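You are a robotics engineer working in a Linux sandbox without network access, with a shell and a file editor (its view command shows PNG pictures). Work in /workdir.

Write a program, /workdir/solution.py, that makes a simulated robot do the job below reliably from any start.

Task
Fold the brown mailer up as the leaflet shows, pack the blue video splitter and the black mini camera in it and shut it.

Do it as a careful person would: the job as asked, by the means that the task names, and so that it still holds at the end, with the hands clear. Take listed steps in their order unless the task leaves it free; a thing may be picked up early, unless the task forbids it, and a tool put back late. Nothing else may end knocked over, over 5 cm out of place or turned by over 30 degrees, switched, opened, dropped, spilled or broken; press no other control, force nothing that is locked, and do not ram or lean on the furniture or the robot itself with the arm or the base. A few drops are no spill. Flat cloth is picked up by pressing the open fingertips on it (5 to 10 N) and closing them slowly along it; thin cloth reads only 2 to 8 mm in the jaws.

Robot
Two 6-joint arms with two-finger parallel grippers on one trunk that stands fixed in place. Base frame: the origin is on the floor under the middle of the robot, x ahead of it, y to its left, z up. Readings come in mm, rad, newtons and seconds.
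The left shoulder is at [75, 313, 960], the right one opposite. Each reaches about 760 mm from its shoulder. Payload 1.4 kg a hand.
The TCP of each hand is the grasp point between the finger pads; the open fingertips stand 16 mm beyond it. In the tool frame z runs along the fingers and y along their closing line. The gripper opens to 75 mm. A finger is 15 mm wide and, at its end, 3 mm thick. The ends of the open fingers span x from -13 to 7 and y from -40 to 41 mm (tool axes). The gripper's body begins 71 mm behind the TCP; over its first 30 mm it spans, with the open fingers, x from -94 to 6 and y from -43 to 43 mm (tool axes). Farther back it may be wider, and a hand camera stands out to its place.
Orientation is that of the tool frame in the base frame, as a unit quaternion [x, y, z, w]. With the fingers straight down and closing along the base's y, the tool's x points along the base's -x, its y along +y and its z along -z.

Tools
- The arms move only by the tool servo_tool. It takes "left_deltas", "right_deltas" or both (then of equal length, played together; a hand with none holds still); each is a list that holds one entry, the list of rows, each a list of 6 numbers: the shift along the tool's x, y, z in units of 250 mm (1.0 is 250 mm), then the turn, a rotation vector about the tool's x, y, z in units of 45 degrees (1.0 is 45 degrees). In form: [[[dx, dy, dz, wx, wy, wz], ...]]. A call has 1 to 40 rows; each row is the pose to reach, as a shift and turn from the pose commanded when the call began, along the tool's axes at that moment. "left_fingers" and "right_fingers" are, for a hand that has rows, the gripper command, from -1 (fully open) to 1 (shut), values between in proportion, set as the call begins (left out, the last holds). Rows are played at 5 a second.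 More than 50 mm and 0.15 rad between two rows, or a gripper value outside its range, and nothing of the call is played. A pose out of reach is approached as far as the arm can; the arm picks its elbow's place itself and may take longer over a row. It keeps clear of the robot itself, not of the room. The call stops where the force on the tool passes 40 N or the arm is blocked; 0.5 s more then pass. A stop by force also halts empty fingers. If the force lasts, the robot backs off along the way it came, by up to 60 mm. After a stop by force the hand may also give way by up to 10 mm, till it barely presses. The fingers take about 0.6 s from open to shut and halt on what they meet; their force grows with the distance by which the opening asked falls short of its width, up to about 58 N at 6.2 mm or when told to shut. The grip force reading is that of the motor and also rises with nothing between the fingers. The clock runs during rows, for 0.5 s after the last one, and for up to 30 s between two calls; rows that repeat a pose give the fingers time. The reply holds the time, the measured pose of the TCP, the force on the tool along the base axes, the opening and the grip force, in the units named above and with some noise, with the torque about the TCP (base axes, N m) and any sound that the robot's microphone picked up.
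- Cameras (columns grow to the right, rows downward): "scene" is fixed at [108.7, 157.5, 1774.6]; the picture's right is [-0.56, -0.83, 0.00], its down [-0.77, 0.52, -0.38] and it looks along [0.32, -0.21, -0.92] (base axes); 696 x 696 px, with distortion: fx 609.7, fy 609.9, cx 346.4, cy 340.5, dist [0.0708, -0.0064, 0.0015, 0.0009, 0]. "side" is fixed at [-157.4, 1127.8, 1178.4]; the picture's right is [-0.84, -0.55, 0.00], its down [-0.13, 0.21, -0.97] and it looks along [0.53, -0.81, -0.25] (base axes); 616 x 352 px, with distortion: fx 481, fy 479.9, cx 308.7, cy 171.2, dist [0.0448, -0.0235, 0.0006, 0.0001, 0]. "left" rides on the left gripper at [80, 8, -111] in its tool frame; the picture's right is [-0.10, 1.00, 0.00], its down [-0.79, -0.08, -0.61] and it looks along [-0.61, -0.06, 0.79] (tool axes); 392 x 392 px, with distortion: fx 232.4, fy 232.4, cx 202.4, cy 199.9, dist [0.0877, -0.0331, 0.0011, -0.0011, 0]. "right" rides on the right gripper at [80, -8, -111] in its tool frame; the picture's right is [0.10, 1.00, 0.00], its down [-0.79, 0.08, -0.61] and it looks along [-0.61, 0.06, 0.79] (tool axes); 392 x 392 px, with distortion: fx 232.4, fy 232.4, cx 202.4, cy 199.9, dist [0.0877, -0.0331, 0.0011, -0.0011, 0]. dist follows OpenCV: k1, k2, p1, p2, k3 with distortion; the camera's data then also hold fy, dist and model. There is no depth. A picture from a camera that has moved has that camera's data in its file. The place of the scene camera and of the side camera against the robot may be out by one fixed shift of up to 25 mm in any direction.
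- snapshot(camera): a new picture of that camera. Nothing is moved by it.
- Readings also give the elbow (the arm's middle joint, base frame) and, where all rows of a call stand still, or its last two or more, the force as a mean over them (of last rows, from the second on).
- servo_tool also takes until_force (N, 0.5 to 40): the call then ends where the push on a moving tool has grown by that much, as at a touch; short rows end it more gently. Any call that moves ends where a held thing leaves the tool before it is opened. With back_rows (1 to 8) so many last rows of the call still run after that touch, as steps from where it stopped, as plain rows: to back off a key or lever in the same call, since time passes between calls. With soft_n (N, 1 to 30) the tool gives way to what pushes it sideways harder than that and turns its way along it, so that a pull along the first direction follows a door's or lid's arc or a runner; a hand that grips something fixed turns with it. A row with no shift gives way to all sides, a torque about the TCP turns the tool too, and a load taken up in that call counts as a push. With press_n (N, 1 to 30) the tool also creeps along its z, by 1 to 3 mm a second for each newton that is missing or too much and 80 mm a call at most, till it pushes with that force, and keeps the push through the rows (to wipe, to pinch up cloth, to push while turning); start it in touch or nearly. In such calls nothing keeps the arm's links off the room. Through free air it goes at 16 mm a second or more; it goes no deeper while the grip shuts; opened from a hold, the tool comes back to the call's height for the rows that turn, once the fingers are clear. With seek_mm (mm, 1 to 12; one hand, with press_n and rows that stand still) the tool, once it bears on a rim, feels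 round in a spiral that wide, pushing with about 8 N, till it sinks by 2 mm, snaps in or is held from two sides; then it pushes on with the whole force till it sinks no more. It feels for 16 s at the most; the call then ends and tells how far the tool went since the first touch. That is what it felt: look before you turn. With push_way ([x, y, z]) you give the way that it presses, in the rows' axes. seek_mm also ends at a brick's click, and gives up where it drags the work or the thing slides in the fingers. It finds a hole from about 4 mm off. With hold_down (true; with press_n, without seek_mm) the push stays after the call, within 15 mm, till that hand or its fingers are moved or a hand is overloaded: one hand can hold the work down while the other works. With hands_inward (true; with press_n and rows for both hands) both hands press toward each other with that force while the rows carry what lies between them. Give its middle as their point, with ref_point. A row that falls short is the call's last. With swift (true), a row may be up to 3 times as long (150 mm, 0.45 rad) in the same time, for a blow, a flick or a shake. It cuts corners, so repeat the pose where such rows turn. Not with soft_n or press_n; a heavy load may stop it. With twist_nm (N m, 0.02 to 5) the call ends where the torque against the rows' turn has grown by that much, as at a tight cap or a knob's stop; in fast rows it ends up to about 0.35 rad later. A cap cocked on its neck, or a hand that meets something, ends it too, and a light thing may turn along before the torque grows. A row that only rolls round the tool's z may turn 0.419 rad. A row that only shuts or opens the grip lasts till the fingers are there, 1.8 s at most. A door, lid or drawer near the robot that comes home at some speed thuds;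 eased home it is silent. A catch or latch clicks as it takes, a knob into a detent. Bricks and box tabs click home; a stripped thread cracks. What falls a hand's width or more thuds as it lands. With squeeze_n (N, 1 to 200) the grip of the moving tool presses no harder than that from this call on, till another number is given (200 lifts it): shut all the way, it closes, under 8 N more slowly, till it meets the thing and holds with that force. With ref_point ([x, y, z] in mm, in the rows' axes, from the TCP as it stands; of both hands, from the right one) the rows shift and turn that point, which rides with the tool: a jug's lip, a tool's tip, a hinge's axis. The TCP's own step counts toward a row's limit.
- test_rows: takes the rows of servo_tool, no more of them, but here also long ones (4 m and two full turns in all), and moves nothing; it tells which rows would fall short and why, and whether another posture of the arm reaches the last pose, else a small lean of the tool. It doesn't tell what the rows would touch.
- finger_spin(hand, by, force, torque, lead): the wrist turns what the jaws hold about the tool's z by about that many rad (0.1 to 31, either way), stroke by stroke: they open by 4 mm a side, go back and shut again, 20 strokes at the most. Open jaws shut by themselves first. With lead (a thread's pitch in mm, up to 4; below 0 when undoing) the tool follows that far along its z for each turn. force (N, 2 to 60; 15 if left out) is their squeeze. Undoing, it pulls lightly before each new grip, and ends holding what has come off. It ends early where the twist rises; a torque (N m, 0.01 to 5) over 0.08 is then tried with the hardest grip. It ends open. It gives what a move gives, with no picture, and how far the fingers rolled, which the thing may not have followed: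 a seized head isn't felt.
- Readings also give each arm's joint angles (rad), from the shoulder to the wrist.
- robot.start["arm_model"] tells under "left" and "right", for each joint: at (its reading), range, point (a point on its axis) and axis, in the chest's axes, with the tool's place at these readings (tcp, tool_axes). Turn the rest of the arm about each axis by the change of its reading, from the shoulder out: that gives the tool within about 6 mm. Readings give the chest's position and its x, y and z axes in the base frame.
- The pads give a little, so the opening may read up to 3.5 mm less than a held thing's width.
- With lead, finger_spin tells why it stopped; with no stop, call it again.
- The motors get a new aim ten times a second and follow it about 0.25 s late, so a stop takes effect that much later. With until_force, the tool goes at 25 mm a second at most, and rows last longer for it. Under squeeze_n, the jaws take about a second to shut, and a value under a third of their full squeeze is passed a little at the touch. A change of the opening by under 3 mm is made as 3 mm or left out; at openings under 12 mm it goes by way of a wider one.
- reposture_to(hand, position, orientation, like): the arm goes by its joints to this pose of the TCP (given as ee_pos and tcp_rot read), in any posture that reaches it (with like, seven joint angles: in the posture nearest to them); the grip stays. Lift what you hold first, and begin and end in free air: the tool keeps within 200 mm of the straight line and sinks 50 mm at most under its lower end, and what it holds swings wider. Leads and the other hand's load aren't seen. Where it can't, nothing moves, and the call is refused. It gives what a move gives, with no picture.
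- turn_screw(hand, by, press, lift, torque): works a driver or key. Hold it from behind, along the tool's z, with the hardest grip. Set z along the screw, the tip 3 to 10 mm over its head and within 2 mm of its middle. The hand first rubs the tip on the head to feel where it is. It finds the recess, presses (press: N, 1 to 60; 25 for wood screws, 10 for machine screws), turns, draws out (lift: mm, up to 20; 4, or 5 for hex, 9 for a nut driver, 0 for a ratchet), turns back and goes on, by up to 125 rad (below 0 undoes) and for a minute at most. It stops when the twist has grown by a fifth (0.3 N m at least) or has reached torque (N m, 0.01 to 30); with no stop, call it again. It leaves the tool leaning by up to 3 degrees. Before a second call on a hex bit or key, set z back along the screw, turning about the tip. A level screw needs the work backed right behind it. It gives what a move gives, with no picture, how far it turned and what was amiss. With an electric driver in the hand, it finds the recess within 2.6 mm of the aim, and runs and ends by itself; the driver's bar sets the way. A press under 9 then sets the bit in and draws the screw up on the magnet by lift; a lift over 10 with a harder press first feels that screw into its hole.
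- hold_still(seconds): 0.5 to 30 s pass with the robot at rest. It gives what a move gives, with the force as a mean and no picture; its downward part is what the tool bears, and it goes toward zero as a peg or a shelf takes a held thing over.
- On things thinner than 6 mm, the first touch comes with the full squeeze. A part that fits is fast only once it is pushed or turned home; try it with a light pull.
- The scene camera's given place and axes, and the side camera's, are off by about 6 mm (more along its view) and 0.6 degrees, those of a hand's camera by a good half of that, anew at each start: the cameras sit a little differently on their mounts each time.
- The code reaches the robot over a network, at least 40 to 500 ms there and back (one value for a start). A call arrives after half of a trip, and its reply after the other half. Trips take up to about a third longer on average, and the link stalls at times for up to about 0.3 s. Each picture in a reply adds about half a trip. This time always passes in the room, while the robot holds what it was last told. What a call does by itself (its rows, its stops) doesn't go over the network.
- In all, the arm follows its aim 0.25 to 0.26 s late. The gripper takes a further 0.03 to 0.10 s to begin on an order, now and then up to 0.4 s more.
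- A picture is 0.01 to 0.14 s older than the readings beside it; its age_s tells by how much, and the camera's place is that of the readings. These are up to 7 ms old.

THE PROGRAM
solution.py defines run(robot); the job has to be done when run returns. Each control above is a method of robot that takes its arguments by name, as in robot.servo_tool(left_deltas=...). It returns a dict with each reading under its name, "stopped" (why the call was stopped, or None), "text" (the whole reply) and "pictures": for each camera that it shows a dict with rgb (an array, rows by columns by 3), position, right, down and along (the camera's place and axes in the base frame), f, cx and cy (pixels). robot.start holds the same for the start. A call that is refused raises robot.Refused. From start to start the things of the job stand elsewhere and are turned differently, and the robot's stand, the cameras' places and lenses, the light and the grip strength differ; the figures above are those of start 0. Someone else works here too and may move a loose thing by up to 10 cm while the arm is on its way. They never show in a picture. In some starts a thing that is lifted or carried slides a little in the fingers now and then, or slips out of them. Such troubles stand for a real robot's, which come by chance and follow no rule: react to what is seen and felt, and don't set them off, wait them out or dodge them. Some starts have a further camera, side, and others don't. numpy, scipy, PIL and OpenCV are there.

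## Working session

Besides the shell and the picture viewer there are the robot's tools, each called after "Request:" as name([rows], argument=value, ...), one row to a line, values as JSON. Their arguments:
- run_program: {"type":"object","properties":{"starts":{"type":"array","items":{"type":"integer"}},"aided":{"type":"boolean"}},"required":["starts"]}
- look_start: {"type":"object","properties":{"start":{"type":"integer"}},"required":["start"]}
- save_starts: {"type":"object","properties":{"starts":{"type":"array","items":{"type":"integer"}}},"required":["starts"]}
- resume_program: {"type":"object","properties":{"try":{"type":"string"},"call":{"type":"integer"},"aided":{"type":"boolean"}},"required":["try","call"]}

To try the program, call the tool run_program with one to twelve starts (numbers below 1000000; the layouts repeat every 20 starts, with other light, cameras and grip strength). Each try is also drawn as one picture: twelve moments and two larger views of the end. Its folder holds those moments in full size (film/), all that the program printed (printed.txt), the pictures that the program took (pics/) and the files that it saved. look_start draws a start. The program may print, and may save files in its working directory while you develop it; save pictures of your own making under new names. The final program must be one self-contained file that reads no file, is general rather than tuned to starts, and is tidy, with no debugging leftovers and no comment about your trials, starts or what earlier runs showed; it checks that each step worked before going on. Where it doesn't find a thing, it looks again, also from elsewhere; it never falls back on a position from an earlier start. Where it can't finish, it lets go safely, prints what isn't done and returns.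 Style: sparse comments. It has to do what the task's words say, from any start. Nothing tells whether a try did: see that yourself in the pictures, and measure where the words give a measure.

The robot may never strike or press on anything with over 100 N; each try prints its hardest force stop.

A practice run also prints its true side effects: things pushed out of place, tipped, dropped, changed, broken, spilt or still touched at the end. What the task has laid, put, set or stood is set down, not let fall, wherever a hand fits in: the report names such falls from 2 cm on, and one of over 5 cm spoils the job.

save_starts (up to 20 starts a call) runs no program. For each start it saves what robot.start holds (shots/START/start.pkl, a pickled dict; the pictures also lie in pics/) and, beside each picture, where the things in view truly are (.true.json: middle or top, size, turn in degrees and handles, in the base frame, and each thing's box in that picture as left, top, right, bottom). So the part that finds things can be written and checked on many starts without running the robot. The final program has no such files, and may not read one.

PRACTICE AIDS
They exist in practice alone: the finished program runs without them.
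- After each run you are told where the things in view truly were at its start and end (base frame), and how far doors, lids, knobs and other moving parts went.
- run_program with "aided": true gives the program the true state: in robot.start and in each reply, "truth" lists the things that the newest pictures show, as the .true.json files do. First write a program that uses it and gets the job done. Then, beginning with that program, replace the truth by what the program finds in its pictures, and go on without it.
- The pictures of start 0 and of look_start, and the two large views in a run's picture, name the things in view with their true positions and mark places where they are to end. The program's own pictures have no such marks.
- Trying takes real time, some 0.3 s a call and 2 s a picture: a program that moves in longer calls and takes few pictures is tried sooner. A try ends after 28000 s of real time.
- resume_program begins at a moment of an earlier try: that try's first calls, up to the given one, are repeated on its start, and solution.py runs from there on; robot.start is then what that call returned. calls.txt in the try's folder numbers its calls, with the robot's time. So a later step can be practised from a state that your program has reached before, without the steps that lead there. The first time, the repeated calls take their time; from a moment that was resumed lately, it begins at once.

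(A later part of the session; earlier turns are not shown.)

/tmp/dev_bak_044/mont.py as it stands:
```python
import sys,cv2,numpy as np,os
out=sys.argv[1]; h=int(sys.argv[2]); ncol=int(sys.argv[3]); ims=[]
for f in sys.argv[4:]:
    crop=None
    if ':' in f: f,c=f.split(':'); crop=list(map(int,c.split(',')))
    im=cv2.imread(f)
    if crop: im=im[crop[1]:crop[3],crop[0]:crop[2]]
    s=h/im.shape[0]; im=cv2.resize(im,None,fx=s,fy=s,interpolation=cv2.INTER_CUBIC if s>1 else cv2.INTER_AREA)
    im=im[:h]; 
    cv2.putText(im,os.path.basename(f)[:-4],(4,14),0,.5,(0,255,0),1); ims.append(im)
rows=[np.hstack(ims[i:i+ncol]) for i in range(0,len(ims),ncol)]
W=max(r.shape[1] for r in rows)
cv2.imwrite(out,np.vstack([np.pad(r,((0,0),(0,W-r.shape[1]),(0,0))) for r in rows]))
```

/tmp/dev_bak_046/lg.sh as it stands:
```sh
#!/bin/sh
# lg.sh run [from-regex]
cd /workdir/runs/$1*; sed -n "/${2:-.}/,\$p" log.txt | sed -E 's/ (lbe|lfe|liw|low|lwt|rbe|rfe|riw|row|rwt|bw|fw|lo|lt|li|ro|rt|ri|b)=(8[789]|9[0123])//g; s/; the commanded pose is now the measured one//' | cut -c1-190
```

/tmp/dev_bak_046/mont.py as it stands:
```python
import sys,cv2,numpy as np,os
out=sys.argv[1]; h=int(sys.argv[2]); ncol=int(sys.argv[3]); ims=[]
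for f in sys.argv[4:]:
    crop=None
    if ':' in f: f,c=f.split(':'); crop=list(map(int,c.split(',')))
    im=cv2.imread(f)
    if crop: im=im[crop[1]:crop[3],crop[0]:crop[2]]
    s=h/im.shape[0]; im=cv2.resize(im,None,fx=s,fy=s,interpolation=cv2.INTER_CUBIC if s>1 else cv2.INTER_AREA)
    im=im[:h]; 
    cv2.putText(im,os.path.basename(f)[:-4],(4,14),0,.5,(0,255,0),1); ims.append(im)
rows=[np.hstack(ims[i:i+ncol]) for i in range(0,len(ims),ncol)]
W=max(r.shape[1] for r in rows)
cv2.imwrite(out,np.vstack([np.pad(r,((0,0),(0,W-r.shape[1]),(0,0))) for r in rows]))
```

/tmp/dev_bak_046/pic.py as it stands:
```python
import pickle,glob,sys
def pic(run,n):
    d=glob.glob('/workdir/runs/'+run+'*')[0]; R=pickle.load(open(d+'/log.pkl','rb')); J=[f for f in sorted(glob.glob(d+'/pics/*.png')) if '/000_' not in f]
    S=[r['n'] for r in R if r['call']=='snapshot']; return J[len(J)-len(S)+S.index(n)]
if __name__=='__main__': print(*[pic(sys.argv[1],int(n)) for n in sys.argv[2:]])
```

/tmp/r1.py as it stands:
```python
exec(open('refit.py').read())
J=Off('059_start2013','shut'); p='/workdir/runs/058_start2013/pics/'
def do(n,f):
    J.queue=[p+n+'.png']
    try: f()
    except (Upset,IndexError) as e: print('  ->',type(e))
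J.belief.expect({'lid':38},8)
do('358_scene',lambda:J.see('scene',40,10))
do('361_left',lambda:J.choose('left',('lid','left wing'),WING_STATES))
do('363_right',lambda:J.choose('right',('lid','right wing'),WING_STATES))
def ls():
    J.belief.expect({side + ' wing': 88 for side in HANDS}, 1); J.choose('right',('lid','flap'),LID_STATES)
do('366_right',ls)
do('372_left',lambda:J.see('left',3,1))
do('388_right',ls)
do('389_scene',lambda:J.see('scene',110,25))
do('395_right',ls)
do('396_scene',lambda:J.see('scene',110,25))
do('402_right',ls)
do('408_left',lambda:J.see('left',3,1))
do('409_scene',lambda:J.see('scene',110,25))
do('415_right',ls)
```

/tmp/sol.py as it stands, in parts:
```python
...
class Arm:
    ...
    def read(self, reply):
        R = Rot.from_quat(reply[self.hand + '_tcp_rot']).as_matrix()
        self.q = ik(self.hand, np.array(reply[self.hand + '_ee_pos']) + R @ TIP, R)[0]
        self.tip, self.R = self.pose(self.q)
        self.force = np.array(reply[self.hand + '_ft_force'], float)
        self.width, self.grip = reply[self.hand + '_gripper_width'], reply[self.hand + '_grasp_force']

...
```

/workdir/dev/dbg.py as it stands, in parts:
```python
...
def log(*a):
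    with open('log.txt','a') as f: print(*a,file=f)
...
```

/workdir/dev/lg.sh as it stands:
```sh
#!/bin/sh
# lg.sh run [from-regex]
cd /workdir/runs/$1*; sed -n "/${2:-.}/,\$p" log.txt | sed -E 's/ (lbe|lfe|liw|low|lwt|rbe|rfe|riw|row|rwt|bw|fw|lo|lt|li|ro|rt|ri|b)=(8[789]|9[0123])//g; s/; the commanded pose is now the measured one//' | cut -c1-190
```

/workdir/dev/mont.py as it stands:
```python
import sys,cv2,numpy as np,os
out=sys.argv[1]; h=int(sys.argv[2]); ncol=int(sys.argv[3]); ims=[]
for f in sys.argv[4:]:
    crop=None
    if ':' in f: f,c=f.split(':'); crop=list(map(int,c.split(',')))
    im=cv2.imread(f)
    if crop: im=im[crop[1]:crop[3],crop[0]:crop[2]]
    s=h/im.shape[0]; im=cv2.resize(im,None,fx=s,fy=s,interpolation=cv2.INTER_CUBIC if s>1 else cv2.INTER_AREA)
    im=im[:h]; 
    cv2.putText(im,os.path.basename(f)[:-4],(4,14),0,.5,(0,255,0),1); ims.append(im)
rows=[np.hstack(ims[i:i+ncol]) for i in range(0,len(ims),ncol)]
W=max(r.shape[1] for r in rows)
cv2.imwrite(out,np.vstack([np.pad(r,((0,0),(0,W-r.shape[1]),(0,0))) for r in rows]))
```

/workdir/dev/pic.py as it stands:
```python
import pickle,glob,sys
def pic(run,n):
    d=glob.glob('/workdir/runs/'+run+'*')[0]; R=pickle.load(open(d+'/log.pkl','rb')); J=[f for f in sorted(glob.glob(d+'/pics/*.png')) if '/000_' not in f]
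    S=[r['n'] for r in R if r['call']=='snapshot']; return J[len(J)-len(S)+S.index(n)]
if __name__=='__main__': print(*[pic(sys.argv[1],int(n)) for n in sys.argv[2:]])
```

View /tmp/a.png

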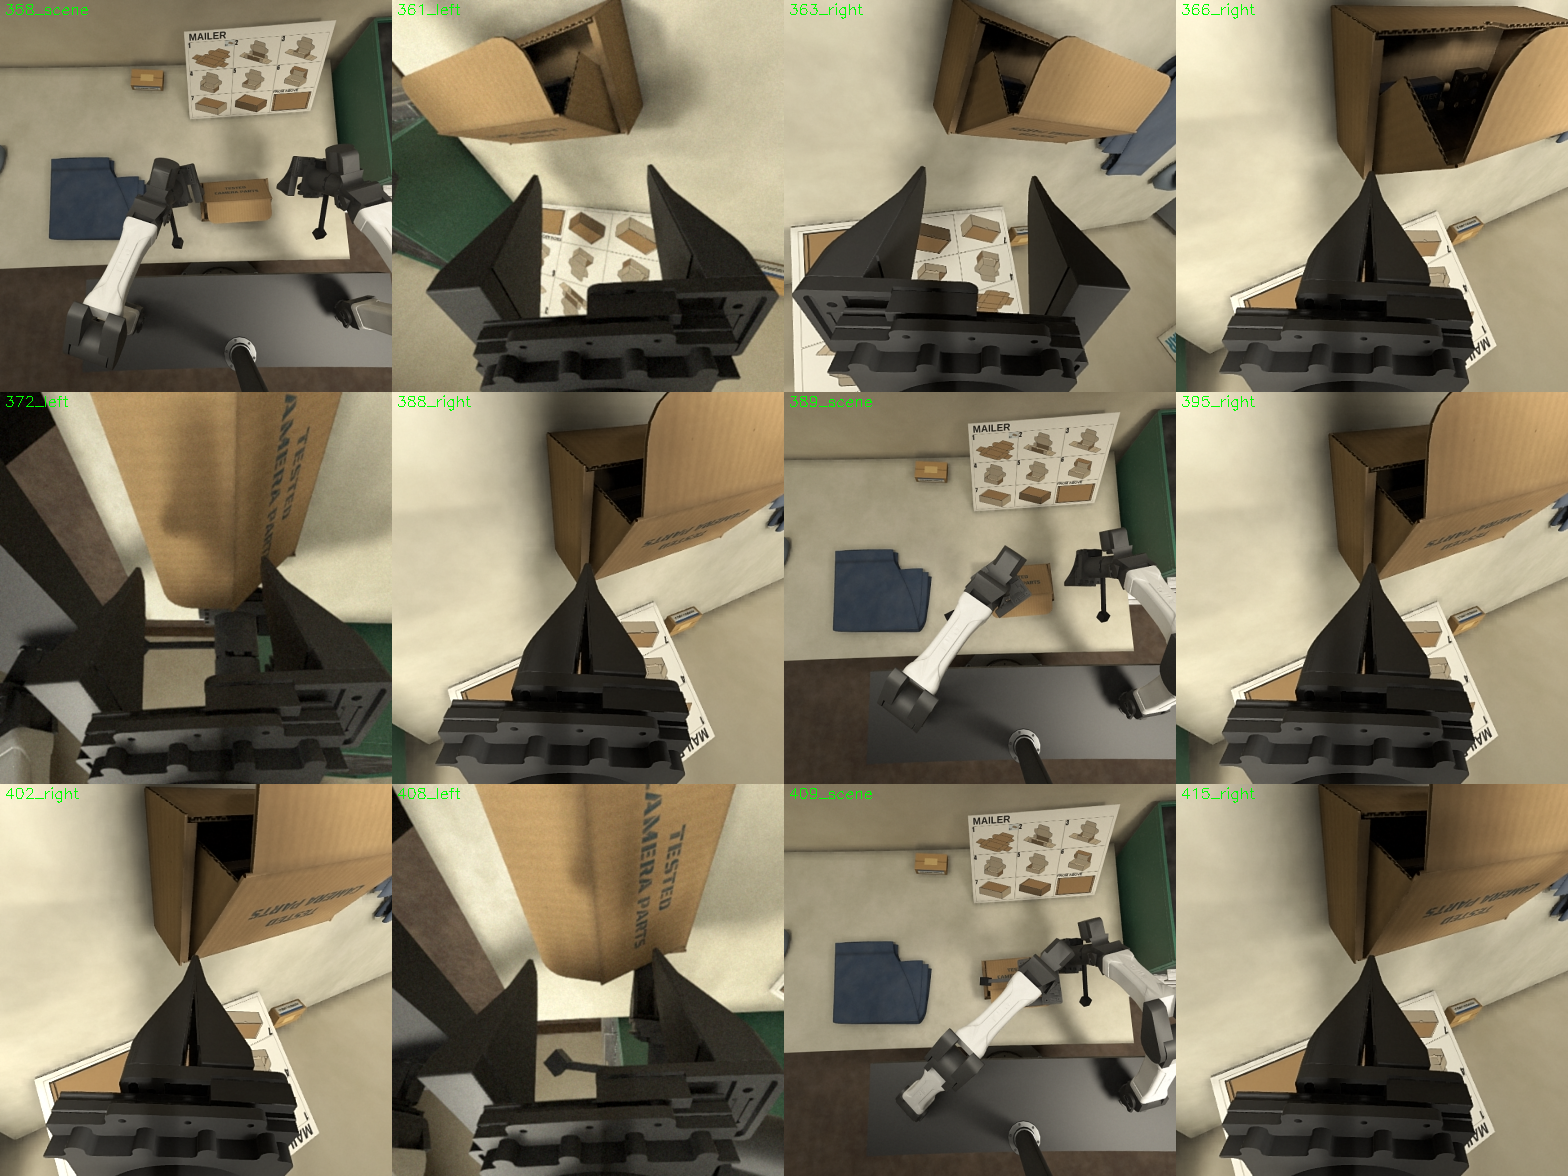

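```bash
cd /workdir/dev; PYTHONPATH=. python3 /tmp/r1.py; python3 mont.py /tmp/a.png 392 4 /tmp/fit_{366_right,372_left,388_right,389_scene,402_right,408_left,409_scene,415_right}.png; grep -h "see " ../runs/059_start2013/log.txt | tail -32 | cut -c1-170
```

```text
  see left OK 245 259 pose 407.7,-11.7,-88.4 moved 0.2,0.1,0.1 f=91 b=87 lfe=89 lbe=92 lo=15 rfe=93 rbe=90 ro=14
  see left OK 307 338 pose 407.9,-13.5,-88.2 moved 0.2,-1.8,0.2 f=91 b=87 lfe=89 lbe=91 lo=24 rfe=94 rbe=89 ro=14
  see left OK 309 341 pose 408.0,-13.6,-88.2 moved 0.1,-0.1,-0.0 f=91 b=87 lfe=89 lbe=91 lo=24 rfe=94 rbe=89 ro=14
  see right OK 182 198 pose 407.0,-15.4,-88.9 moved -1.0,-1.8,-0.7 f=91 b=87 lfe=90 lbe=90 lo=90 lt=90 li=90 rfe=92 rbe=90 ro=14
  see right OK 181 198 pose 407.0,-15.5,-89.0 moved -0.0,-0.1,-0.0 f=91 b=87 lfe=90 lbe=90 lo=90 lt=90 li=90 rfe=92 rbe=91 ro=14
  see right OK 363 397 pose 408.1,-14.6,-89.0 moved 1.1,0.9,0.0 f=91 b=87 lfe=90 lbe=90 lo=91 lt=90 li=90 rfe=92 rbe=93 ro=25
  see right OK 363 398 pose 408.1,-14.6,-88.9 moved 0.0,-0.0,0.0 f=91 b=87 lfe=90 lbe=90 lo=91 lt=90 li=90 rfe=92 rbe=93 ro=25
  see right OK 135 171 pose 408.2,-14.9,-88.7 moved 0.1,-0.3,0.2 f=91 b=90 lfe=90 lbe=90 lo=89 lt=89 li=90 rfe=90 rbe=90 ro=92 rt=90 ri=90
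  see left OK 192 209 pose 404.6,-14.4,-89.1 moved -3.6,0.5,-0.4 f=90 b=90 lfe=90 lbe=90 lo=89 lt=88 li=91 rfe=90 rbe=90 ro=92 rt=90 ri=90
  see left OK 220 241 pose 403.5,-12.0,-89.1 moved -1.1,2.5,-0.0 f=90 b=89 lfe=90 lbe=90 lo=88 lt=88 li=91 rfe=90 rbe=89 ro=92 rt=91 ri=93
  see right OK 208 219 pose 403.5,-16.0,-88.6 moved -0.0,-4.0,0.5 f=90 b=89 lfe=90 lbe=90 lo=88 lt=88 li=90 rfe=90 rbe=89 ro=90 rt=92 ri=93
  see left OK 361 397 pose 404.9,-17.0,-87.0 moved 1.4,-1.0,1.5 f=90 b=90 lfe=90 lbe=90 lw=50 lo=90 lt=87 li=91 rfe=92 rbe=89 rw=51 ro=90 rt=91 ri=93
  see left OK 373 411 pose 405.2,-17.2,-87.0 moved 0.4,-0.2,0.1 f=90 b=90 lfe=90 lbe=90 lw=55 lo=90 lt=86 li=91 rfe=93 rbe=89 rw=51 ro=90 rt=91 ri=92
  see right OK 334 356 pose 404.1,-17.5,-86.9 moved -1.1,-0.4,0.0 f=91 b=90 lfe=90 lbe=90 lw=55 lo=90 lt=86 li=91 rfe=93 rbe=89 rw=51 ro=90 rt=90 ri=93
  see right OK 340 371 pose 404.4,-17.5,-86.9 moved 0.3,0.0,0.1 f=91 b=90 lfe=90 lbe=90 lw=55 lo=91 lt=85 li=92 rfe=93 rbe=89 rw=58 ro=90 rt=90 ri=93
  see right OK 156 174 pose 392.4,-17.4,-87.0 moved -12.0,0.1,-0.2 f=93 b=91 lfe=90 lbe=90 lw=55 lo=91 lt=85 li=91 rfe=93 rbe=89 rw=58 ro=90 rt=90 ri=93
  see left OK 306 333 pose 400.2,-16.8,-86.3 moved 7.9,0.5,0.7 f=91 b=91 f=52 lfe=90 lbe=90 lw=55 lo=89 lt=85 li=91 rfe=93 rbe=89 rw=58 ro=90 rt=88 ri=92
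  see left OK 298 318 pose 401.4,-17.1,-86.2 moved 1.2,-0.2,0.1 f=91 b=91 f=51 lfe=90 lbe=90 lw=55 lo=89 lt=85 li=92 rfe=94 rbe=89 rw=58 ro=90 rt=87 ri=92
  see left OK 267 290 pose 402.4,-17.2,-86.3 moved 1.1,-0.1,-0.1 f=91 b=90 f=51 lfe=90 lbe=90 lw=50 lo=89 lt=85 li=92 rfe=94 rbe=89 rw=58 ro=90 rt=87 ri=92
  see right OK 353 385 pose 402.7,-15.3,-87.3 moved 0.2,1.9,-1.0 f=92 b=91 l=5 f=54 lfe=90 lbe=90 lw=47 lo=90 lt=85 li=93 rfe=94 rbe=89 rw=40 ro=89 rt=86 ri=92
  see scene OK 296 306 pose 381.0,-16.0,-87.6 moved -21.7,-0.7,-0.3 f=92 b=92 l=40 f=55 lfe=90 lbe=90 lw=87 lo=90 lt=85 li=93 rfe=94 rbe=89 rw=87 ro=89 rt=86 ri=92
  see left OK 321 372 pose 380.4,-18.3,-87.2 moved -0.6,-2.3,0.4 f=90 b=91 l=40 f=50 lfe=84 lbe=89 lw=87 lo=95 lt=85 li=94 rfe=94 rbe=89 rw=87 ro=89 rt=86 ri=92
  see right OK 223 288 pose 379.2,-22.7,-87.1 moved -1.2,-4.4,0.1 f=90 b=91 l=40 f=48 lfe=84 lbe=89 lw=87 lo=95 lt=85 li=94 rfe=94 rbe=92 rw=85 ro=74 rt=86 ri=92
  see right BAD 86 139 pose 379.2,-22.7,-87.1 moved 0.0,0.0,0.0 f=90 b=91 l=41 f=57 lfe=84 lbe=89 lw=88 lo=95 lt=85 li=94 rfe=94 rbe=92 rw=88 ro=74 rt=86 ri=92
  see scene OK 337 360 pose 379.0,-15.4,-87.1 moved -0.2,7.3,0.0 f=90 b=91 l=40 f=57 lfe=84 lbe=89 lw=88 lo=99 lt=85 li=94 rfe=94 rbe=93 rw=88 ro=83 rt=86 ri=92
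  see right OK 104 164 pose 377.5,-21.0,-87.6 moved -1.5,-5.6,-0.6 f=91 b=91 l=40 f=45 lfe=84 lbe=89 lw=88 lo=99 lt=86 li=96 rfe=94 rbe=98 rw=88 ro=76 rt=86 ri=92
  see right OK 93 148 pose 376.6,-21.8,-87.8 moved -0.9,-0.8,-0.1 f=91 b=91 l=41 f=45 lfe=84 lbe=89 lw=88 lo=99 lt=87 li=96 rfe=94 rbe=99 rw=88 ro=74 rt=86 ri=92
  see right OK 102 152 pose 375.8,-20.5,-87.9 moved -0.8,1.3,-0.2 f=93 b=90 l=40 f=47 lfe=84 lbe=89 lw=88 lo=100 lt=87 li=96 rfe=94 rbe=99 rw=88 ro=73 rt=86 ri=92
  see left OK 127 146 pose 376.8,-19.7,-87.9 moved 0.9,0.9,0.0 f=93 b=90 l=41 f=48 lfe=84 lbe=89 lw=88 lo=100 lt=87 li=96 rfe=94 rbe=99 rw=88 ro=73 rt=87 ri=92
  see right OK 242 289 pose 375.4,-20.7,-87.5 moved -1.4,-1.1,0.3 f=92 b=92 l=87 f=89 lfe=84 lbe=89 lw=88 lo=99 lt=87 li=96 rfe=99 rbe=100 rw=88 ro=73 rt=88 ri=92
  see scene OK 456 562 pose 379.6,-16.4,-87.7 moved 4.2,4.3,-0.1 f=91 b=92 l=88 f=89 lfe=84 lbe=89 lw=88 lo=97 lt=87 li=96 rfe=98 rbe=99 rw=88 ro=73 rt=87 ri=92
  see scene OK 350 456 pose 379.6,-16.5,-87.6 moved 0.0,-0.1,0.0 f=91 b=92 l=88 f=89 lfe=84 lbe=89 lw=88 lo=96 lt=86 li=96 rfe=98 rbe=99 rw=88 ro=72 rt=87 ri=91Traceback (most recent call last):
  File "/tmp/r1.py", line 1, in <module>
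    exec(open('refit.py').read())
    ~~~~^^^^^^^^^^^^^^^^^^^^^^^^^
  File "<string>", line 2, in <module>
  File "<string>", line 12, in <module>
ModuleNotFoundError: No module named 'cv2'
[ WARN:0@0.011] global loadsave.cpp:275 findDecoder imread_('/tmp/fit_366_right.png'): can't open/read file: check file path/integrity
Traceback (most recent call last):
  File "/workdir/dev/mont.py", line 8, in <module>
    s=h/im.shape[0]; im=cv2.resize(im,None,fx=s,fy=s,interpolation=cv2.INTER_CUBIC if s>1 else cv2.INTER_AREA)
        ^^^^^^^^
AttributeError: 'NoneType' object has no attribute 'shape'
```

View /tmp/a.png

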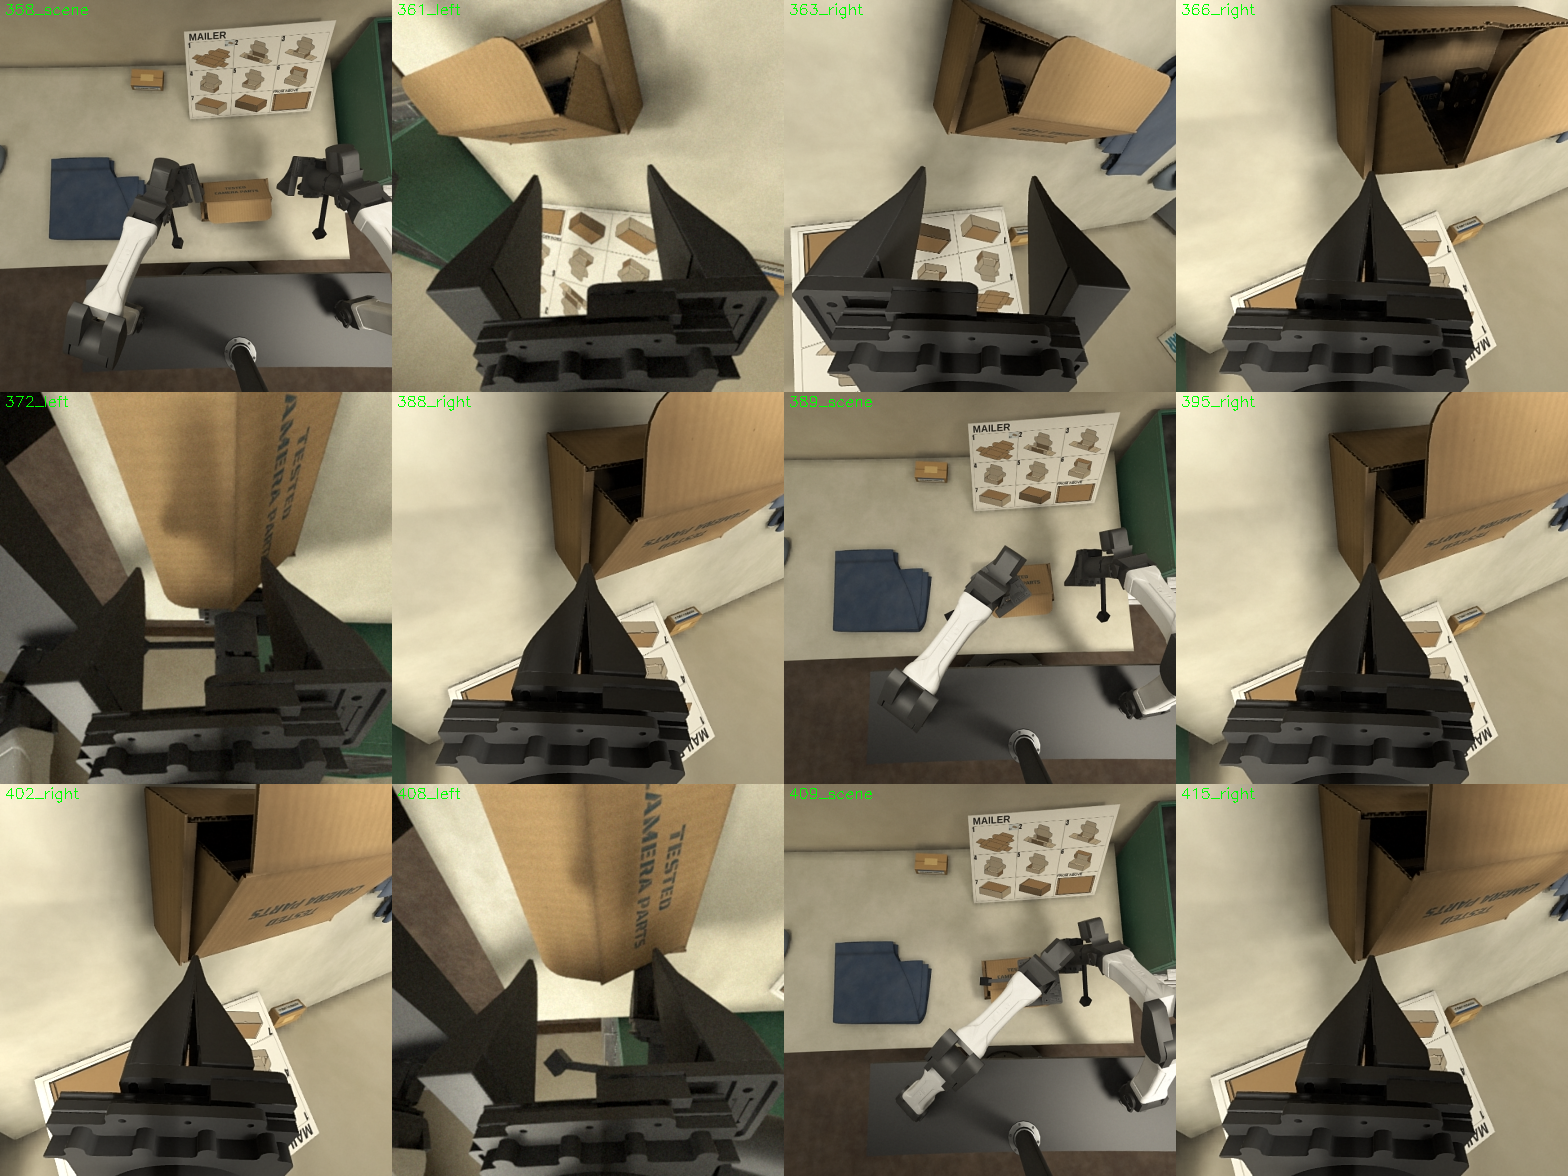

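```bash
cd /workdir/dev; sed -i "1a sys.path.insert(0,'/workdir/dev')" refit.py; python3 /tmp/r1.py && python3 mont.py /tmp/a.png 392 4 /tmp/fit_{366_right,372_left,388_right,389_scene,402_right,408_left,409_scene,415_right}.png; sh lg.sh 059_start2013 '== wings' | grep -o "see [a-z]* [A-Z]* [0-9 ]* pose [^ ]*\|@[0-9,-]*\|^== [a-z]*\|^[a-z_]*:" | uniq | tr '\n' ' ' | cut -c1-2500
```

```text
358_scene.png OK 299 350 pose [378.4 -13.7 -87.6] lid=41 flap=47 left wing=87 right wing=85 []
361_left.png OK 349 391 pose [380.3 -15.  -87.9] lid=41 flap=50 left wing=89 right wing=85 [(214, 609), (193, 606), (185, 538), (160, 307), (247, 304), (195, 309), (339, 381)]
363_right.png OK 230 280 pose [379.5 -18.6 -88.1] lid=40 flap=49 left wing=89 right wing=84 [(69, 369), (71, 475), (62, 403), (87, 267), (212, 280), (103, 326), (229, 279)]
366_right.png OK 97 146 pose [379.5 -17.5 -88.3] lid=40 flap=49 left wing=88 right wing=88 [(89, 221), (82, 186), (43, 165), (100, 150), (100, 149), (95, 143)]
372_left.png OK 130 145 pose [379.9 -17.  -88.4] lid=40 flap=50 left wing=88 right wing=88 []
388_right.png BAD 115 221 pose [392.1 -14.2 -87. ] lid=62 flap=44 left wing=88 right wing=88 [(44, 249), (71, 219), (114, 218), (54, 220), (50, 228), (48, 237)]
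  -> <class 'IndexError'>
389_scene.png BAD 197 340 pose [397.7 -11.1 -85.3] lid=65 flap=51 left wing=88 right wing=88 []
395_right.png BAD 125 217 pose [396.6 -13.1 -86.6] lid=62 flap=41 left wing=88 right wing=88 [(85, 294), (112, 315), (128, 218), (48, 194), (92, 247), (70, 215)]
  -> <class 'IndexError'>
396_scene.png OK 193 301 pose [399.8 -10.8 -86.6] lid=63 flap=45 left wing=88 right wing=88 []
402_right.png OK 145 201 pose [399.4  -9.3 -86.9] lid=63 flap=91 left wing=88 right wing=88 [(107, 238), (146, 208), (116, 200), (119, 194), (112, 178), (109, 318)]
408_left.png BAD 75 158 pose [400.9 -11.7 -87. ] lid=63 flap=91 left wing=88 right wing=88 []
409_scene.png BAD 180 314 pose [400.  -10.9 -86.5] lid=64 flap=91 left wing=88 right wing=88 []
415_right.png BAD 82 205 pose [395.5 -18.1 -84.8] lid=52 flap=56 left wing=88 right wing=88 [(84, 327), (97, 275), (57, 204), (49, 165), (69, 207), (64, 271)]
  -> <class 'IndexError'>
== wings unpark: @415,-10,-88 route: @415,-10,-88 see left OK 220 241 pose 403.5,-12.0,-89.1 crease_win: @415,-10,-88 crease_win: @414,-11,-88 unpark: @414,-11,-88 route: @414,-11,-88 see right OK 208 219 pose 403.5,-16.0,-88.6 crease_win: @414,-11,-88 crease_win: @414,-11,-88 crease_win: @414,-14,-87 crease_win: @414,-15,-87 crease_win: @414,-15,-87 crease_win: @415,-16,-86 crease_win: @414,-15,-86 crease_win: @414,-15,-86 crease_win: @414,-15,-86 see left OK 361 397 pose 404.9,-17.0,-87.0 see left OK 373 411 pose 405.2,-17.2,-87.0 see right OK 334 356 pose 404.1,-17.5,-86.9 see right OK 340 371 pose 404.4,-17.5,-86.9 == flap route: @414,-15,-86 see right OK 156 174 pose 392.4,-17.4,-87.0 take_wall: @414,-15,-86 take_wall: @414,-15,-86 crease_fla: @414,-15,-86 route: @414,-15,-86 crease_fla: @414,-15,-86 crease_fla: @415,-15,-86 crease_fla: @415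,-15,-86 crease_fla: @415,-15,-86 crease_fla: @415,-15,-86 crease_fla: @415,-15,-86 watch: @415,-15,-86 see left OK 306 333 pose 400.2,-16.8,-86.3 see left OK 298 318 pose 401.4,-17.1,-86.2 == tuckw watch: @415,-15,-86 see left OK 267 290 pose 402.4,-17.2,-86.3 see right OK 353 385 pose 402.7,-15.3,-87.3 tuck_wings: @415,-15,-86 tuck_wings: @415,-15,-86 tuck_wings: @415,-15,-86 squeeze_wi: @415,-15,-86 squeeze_wi: @415,-15,-86 squeeze_wi: @414,-14,-86 squeeze_wi: @408,-15,-87 squeeze_wi: @403,-14,-86 tuck_wings: @394,-15,-87 tuck_wings: @393,-15,-87 see scene OK 296 306 pose 381.0,-16.0,-87.6 watch: @393,-15,-87 see left OK 321 372 pose 380.4,-18.3,-87.2 see right OK 223 288 pose 379.2,-22.7,-87.1 == shut lid_state: @393,-15,-87 see right BAD 86 139 pose 379.2,-22.7,-87.1 see scene OK 337 360 pose 379.0,-15.4,-87.1 back_off: @393,-15,-87 back_off: @393,-15,-87 back_off: @393,-15,-87 lid_state: @393,-15,-87 see right OK 104 164 pose 377.5,-21.0,-87.6 shut: @393,-15,-87 shut: @393,-15,-87 back_off: @393,-15,-87 back_off: @393,-15,-87 back_off: @393,-15,-87 lid_state: @393,-15,-87 see right OK 93 148 pose 376.6,-21.8,-87.8 shut: @393,-15,-87 shut: @393,-15,-87 back_off: @393,-15,-87 back_off: @393,-15,-87 back_off: @393,-15,-87 lid_state: @393,-15,-87 see right OK 102 152 pose 375.8,-20.5,-87.9 shut: @393,-15,-87 shut: @393,-15,-87 shut: @393,-15,-87 cage: @393,-15,-87 see left OK 127 146 pose 376.8,-19.7,-87.9 cage: @393,-15,-87 cage: @393,-15,-87 tuck_flap: @393,-15,-87 cage: @393,-15,-87 tuck_flap: @393,-15,-87 cage: @393,-15,-87 cage: @393,-15,-87 cage: @393,-15,-87 cage: @393,-15,-87 shut: @393,-15,-87 shut: @393
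```

View /tmp/a.png

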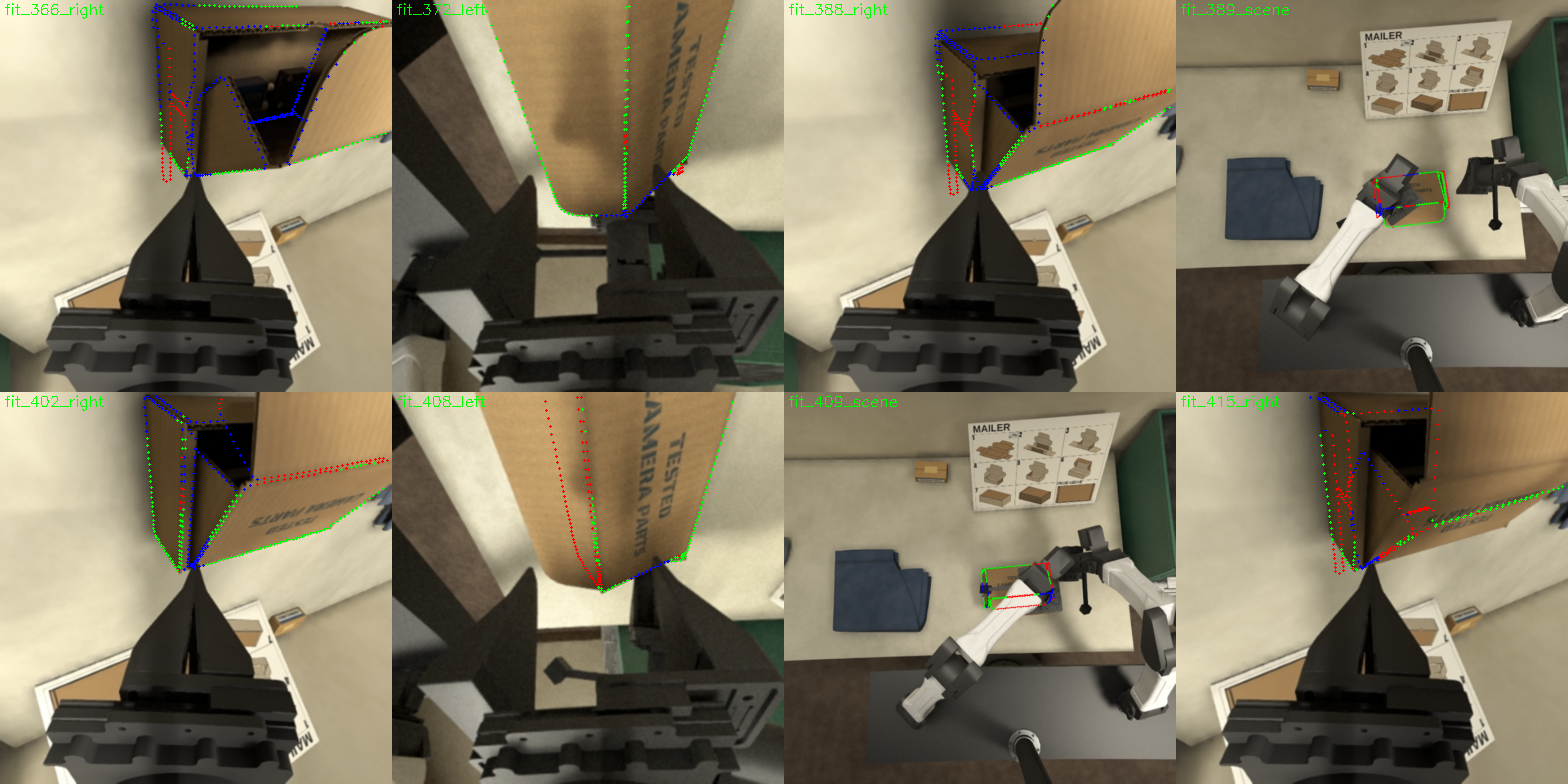

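```bash
cd /workdir; python3 - <<'EOF'
import glob,re,numpy as np,os
rows=[]
for d in sorted(glob.glob('runs/04[6-9]_*')+glob.glob('runs/05*_*')):
    if not os.path.exists(d+'/log.txt'): continue
    L=open(d+'/log.txt').read()
    if '== shut' not in L: continue
    S=L[L.index('== shut'):]
    m=re.search(r'see right OK (\d+) (\d+) pose (\S+) moved \S+ (.*)',S)
    if not m: continue
    F={}
    for k,v in re.findall(r'(\w+)=(-?\d+)',m[4]): F.setdefault(k,int(v))
    pin=re.findall(r'shut:9 .*? R (\S+) e(\S+)',S); T=re.findall(r'@(-?\d+),(-?\d+),',S)
    rows.append((d[5:],int(m[1])/int(m[2]),F['f'],F['b'],F['lo'],F['ro'],[p[1] for p in pin],S.count('BAD'),S.count('AGAIN'),int(T[-1][0])-int(T[0][0])))
A=np.array([r[1:6] for r in rows]); np.set_printoptions(precision=2,suppress=True)
print(len(rows)); print(np.percentile(A,(0,5,25,50,75,95,100),axis=0).T)
for r in rows:
    if abs(r[4]-90)>4 or abs(r[5]-90)>4 or len(r[6])>1 or r[7] or r[8]>1 or abs(r[9])>3: print(r[0],'%.2f'%r[1],*r[2:])
E=np.array([[float(x) for x in r[6][0].split(',')] for r in rows if r[6]]); print(np.percentile(E,(0,5,25,50,75,95,100),axis=0).T)
EOF
```

```text
53
[[ 0.63  0.71  0.77  0.8   0.86  0.91  0.94]
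 [86.   87.   89.   91.   91.   92.   98.  ]
 [87.   89.   90.   91.   91.   93.   94.  ]
 [89.   91.8  95.   95.   95.   96.   99.  ]
 [76.   89.   89.   90.   97.   98.   98.  ]]
049_start335 0.84 90 91 95 97 ['5,-6,-5'] 0 1 0
049_start337 0.79 88 91 95 98 ['7,-6,-5'] 0 1 0
049_start338 0.72 91 91 95 90 ['2,-2,-5'] 0 1 0
049_start339 0.78 87 92 95 96 ['5,-5,-5'] 0 1 0
049_start341 0.75 91 91 96 91 ['4,-5,-6'] 0 1 -1
049_start342 0.81 90 91 95 89 ['4,-6,-7'] 0 1 0
049_start343 0.75 91 90 95 90 ['3,-5,-6'] 0 1 0
049_start344 0.80 87 93 95 97 ['6,-5,-5'] 0 1 0
049_start345 0.79 90 91 96 90 ['5,-6,-6'] 0 1 0
049_start346 0.79 91 90 95 90 ['3,-5,-4'] 0 1 0
050_start347 0.83 91 91 95 89 ['4,-3,-3'] 0 1 0
050_start348 0.76 88 92 95 98 ['4,-4,-3'] 0 1 0
050_start349 0.80 91 89 95 89 ['2,-1,-4'] 0 1 1
050_start350 0.76 86 93 95 97 ['5,-6,-5'] 0 1 0
050_start351 0.80 91 87 95 92 ['3,-2,-2', '4,-2,-1'] 2 2 0
050_start352 0.85 90 92 95 90 ['6,-4,-4'] 0 1 0
050_start353 0.77 92 89 94 89 ['3,-4,-5', '3,-3,-6'] 0 2 0
050_start360 0.78 88 93 95 97 ['8,-5,-5'] 0 1 1
050_start361 0.89 92 91 95 91 ['4,-7,-6'] 0 1 0
050_start375 0.87 91 91 95 89 ['4,-5,-3'] 0 1 0
050_start376 0.67 98 94 95 97 ['3,-3,-4'] 0 1 0
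051_start362 0.78 88 93 96 98 ['3,-6,-8'] 0 1 0
052_start349 0.83 91 90 95 89 ['3,-3,-3'] 0 1 0
053_start404 0.85 92 91 96 91 ['5,-2,-4'] 0 1 0
053_start405 0.77 87 93 95 98 ['6,-7,-6'] 0 1 -1
053_start406 0.85 92 90 95 90 ['5,-7,-5'] 0 1 0
053_start414 0.90 91 91 95 89 ['7,-5,-3'] 0 1 1
053_start415 0.77 91 88 96 89 ['5,-5,-4'] 0 1 0
053_start419 0.77 88 92 95 97 ['4,-7,-6'] 0 1 0
053_start421 0.78 91 91 95 93 ['5,-5,-5'] 0 1 0
053_start427 0.79 88 92 95 98 ['5,-5,-4'] 0 1 0
055_start1007 0.90 93 90 95 89 ['4,-5,-4'] 0 1 0
055_start1032 0.78 87 92 96 97 ['5,-5,-6'] 0 5 1
055_start1052 0.75 89 92 89 97 ['7,-5,-6'] 0 1 0
056_start1007 0.92 91 91 95 89 ['4,-4,-4'] 0 1 0
056_start1012 0.86 91 90 95 89 ['6,-4,-6'] 0 1 0
056_start1017 0.82 89 91 96 97 ['4,-3,-5'] 0 1 0
056_start1019 0.69 91 90 95 90 ['3,-6,-6'] 0 1 0
056_start1072 0.86 90 91 95 91 ['6,-6,-5'] 0 1 0
056_start1100 0.86 91 89 95 89 ['4,-3,-4'] 0 1 0
056_start1110 0.90 91 90 95 89 ['4,-8,-5'] 0 1 0
056_start1111 0.82 91 90 95 89 ['3,-2,-2'] 0 1 0
056_start1114 0.84 90 91 95 89 ['4,-3,-3'] 0 1 0
059_start2013 0.63 91 91 99 76 ['44,-59,-58', '47,-62,-60', '4,-5,-6'] 1 4 0
059_start2029 0.79 91 90 95 89 ['3,-1,-3'] 0 1 0
059_start2033 0.88 90 90 95 89 ['4,-5,-6'] 0 1 0
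059_start2053 0.77 92 90 95 89 ['4,-4,-4'] 0 1 0
[[  2.   3.   3.   4.   5.   7.  44.]
 [-59.  -7.  -6.  -5.  -4.  -2.  -1.]
 [-58.  -7.  -6.  -5.  -4.  -3.  -2.]]
```

```bash
cd /workdir/dev; cat > /tmp/z.py <<'EOF'
import sys; sys.path.insert(0,'/workdir/dev')
import glob,re,cv2,numpy as np
from pic import pic
out=[]
for run in('059_start2029','059_start2013'):
    L=open(f'/workdir/runs/{run}/log.txt').read(); n=int(re.search(r'== shut call (\d+)',L)[1])
    fs=[f for f in sorted(glob.glob(f'/workdir/runs/{run}/fit*')) if int(f.split('fit')[1][:3])<=n][-2:]
    row=[]
    for f in fs:
        k=int(f.split('fit')[1][:3]); x=(130,270) if 'left' in f else (120,260)
        for g in(pic(run,k),f): row.append(cv2.resize(cv2.imread(g)[0:160,x[0]:x[1]],None,fx=2.7,fy=2.7,interpolation=cv2.INTER_CUBIC))
    out.append(np.hstack(row))
cv2.imwrite('/tmp/a.png',np.vstack(out))
EOF
python3 /tmp/z.py
```

```text
(no output)
```

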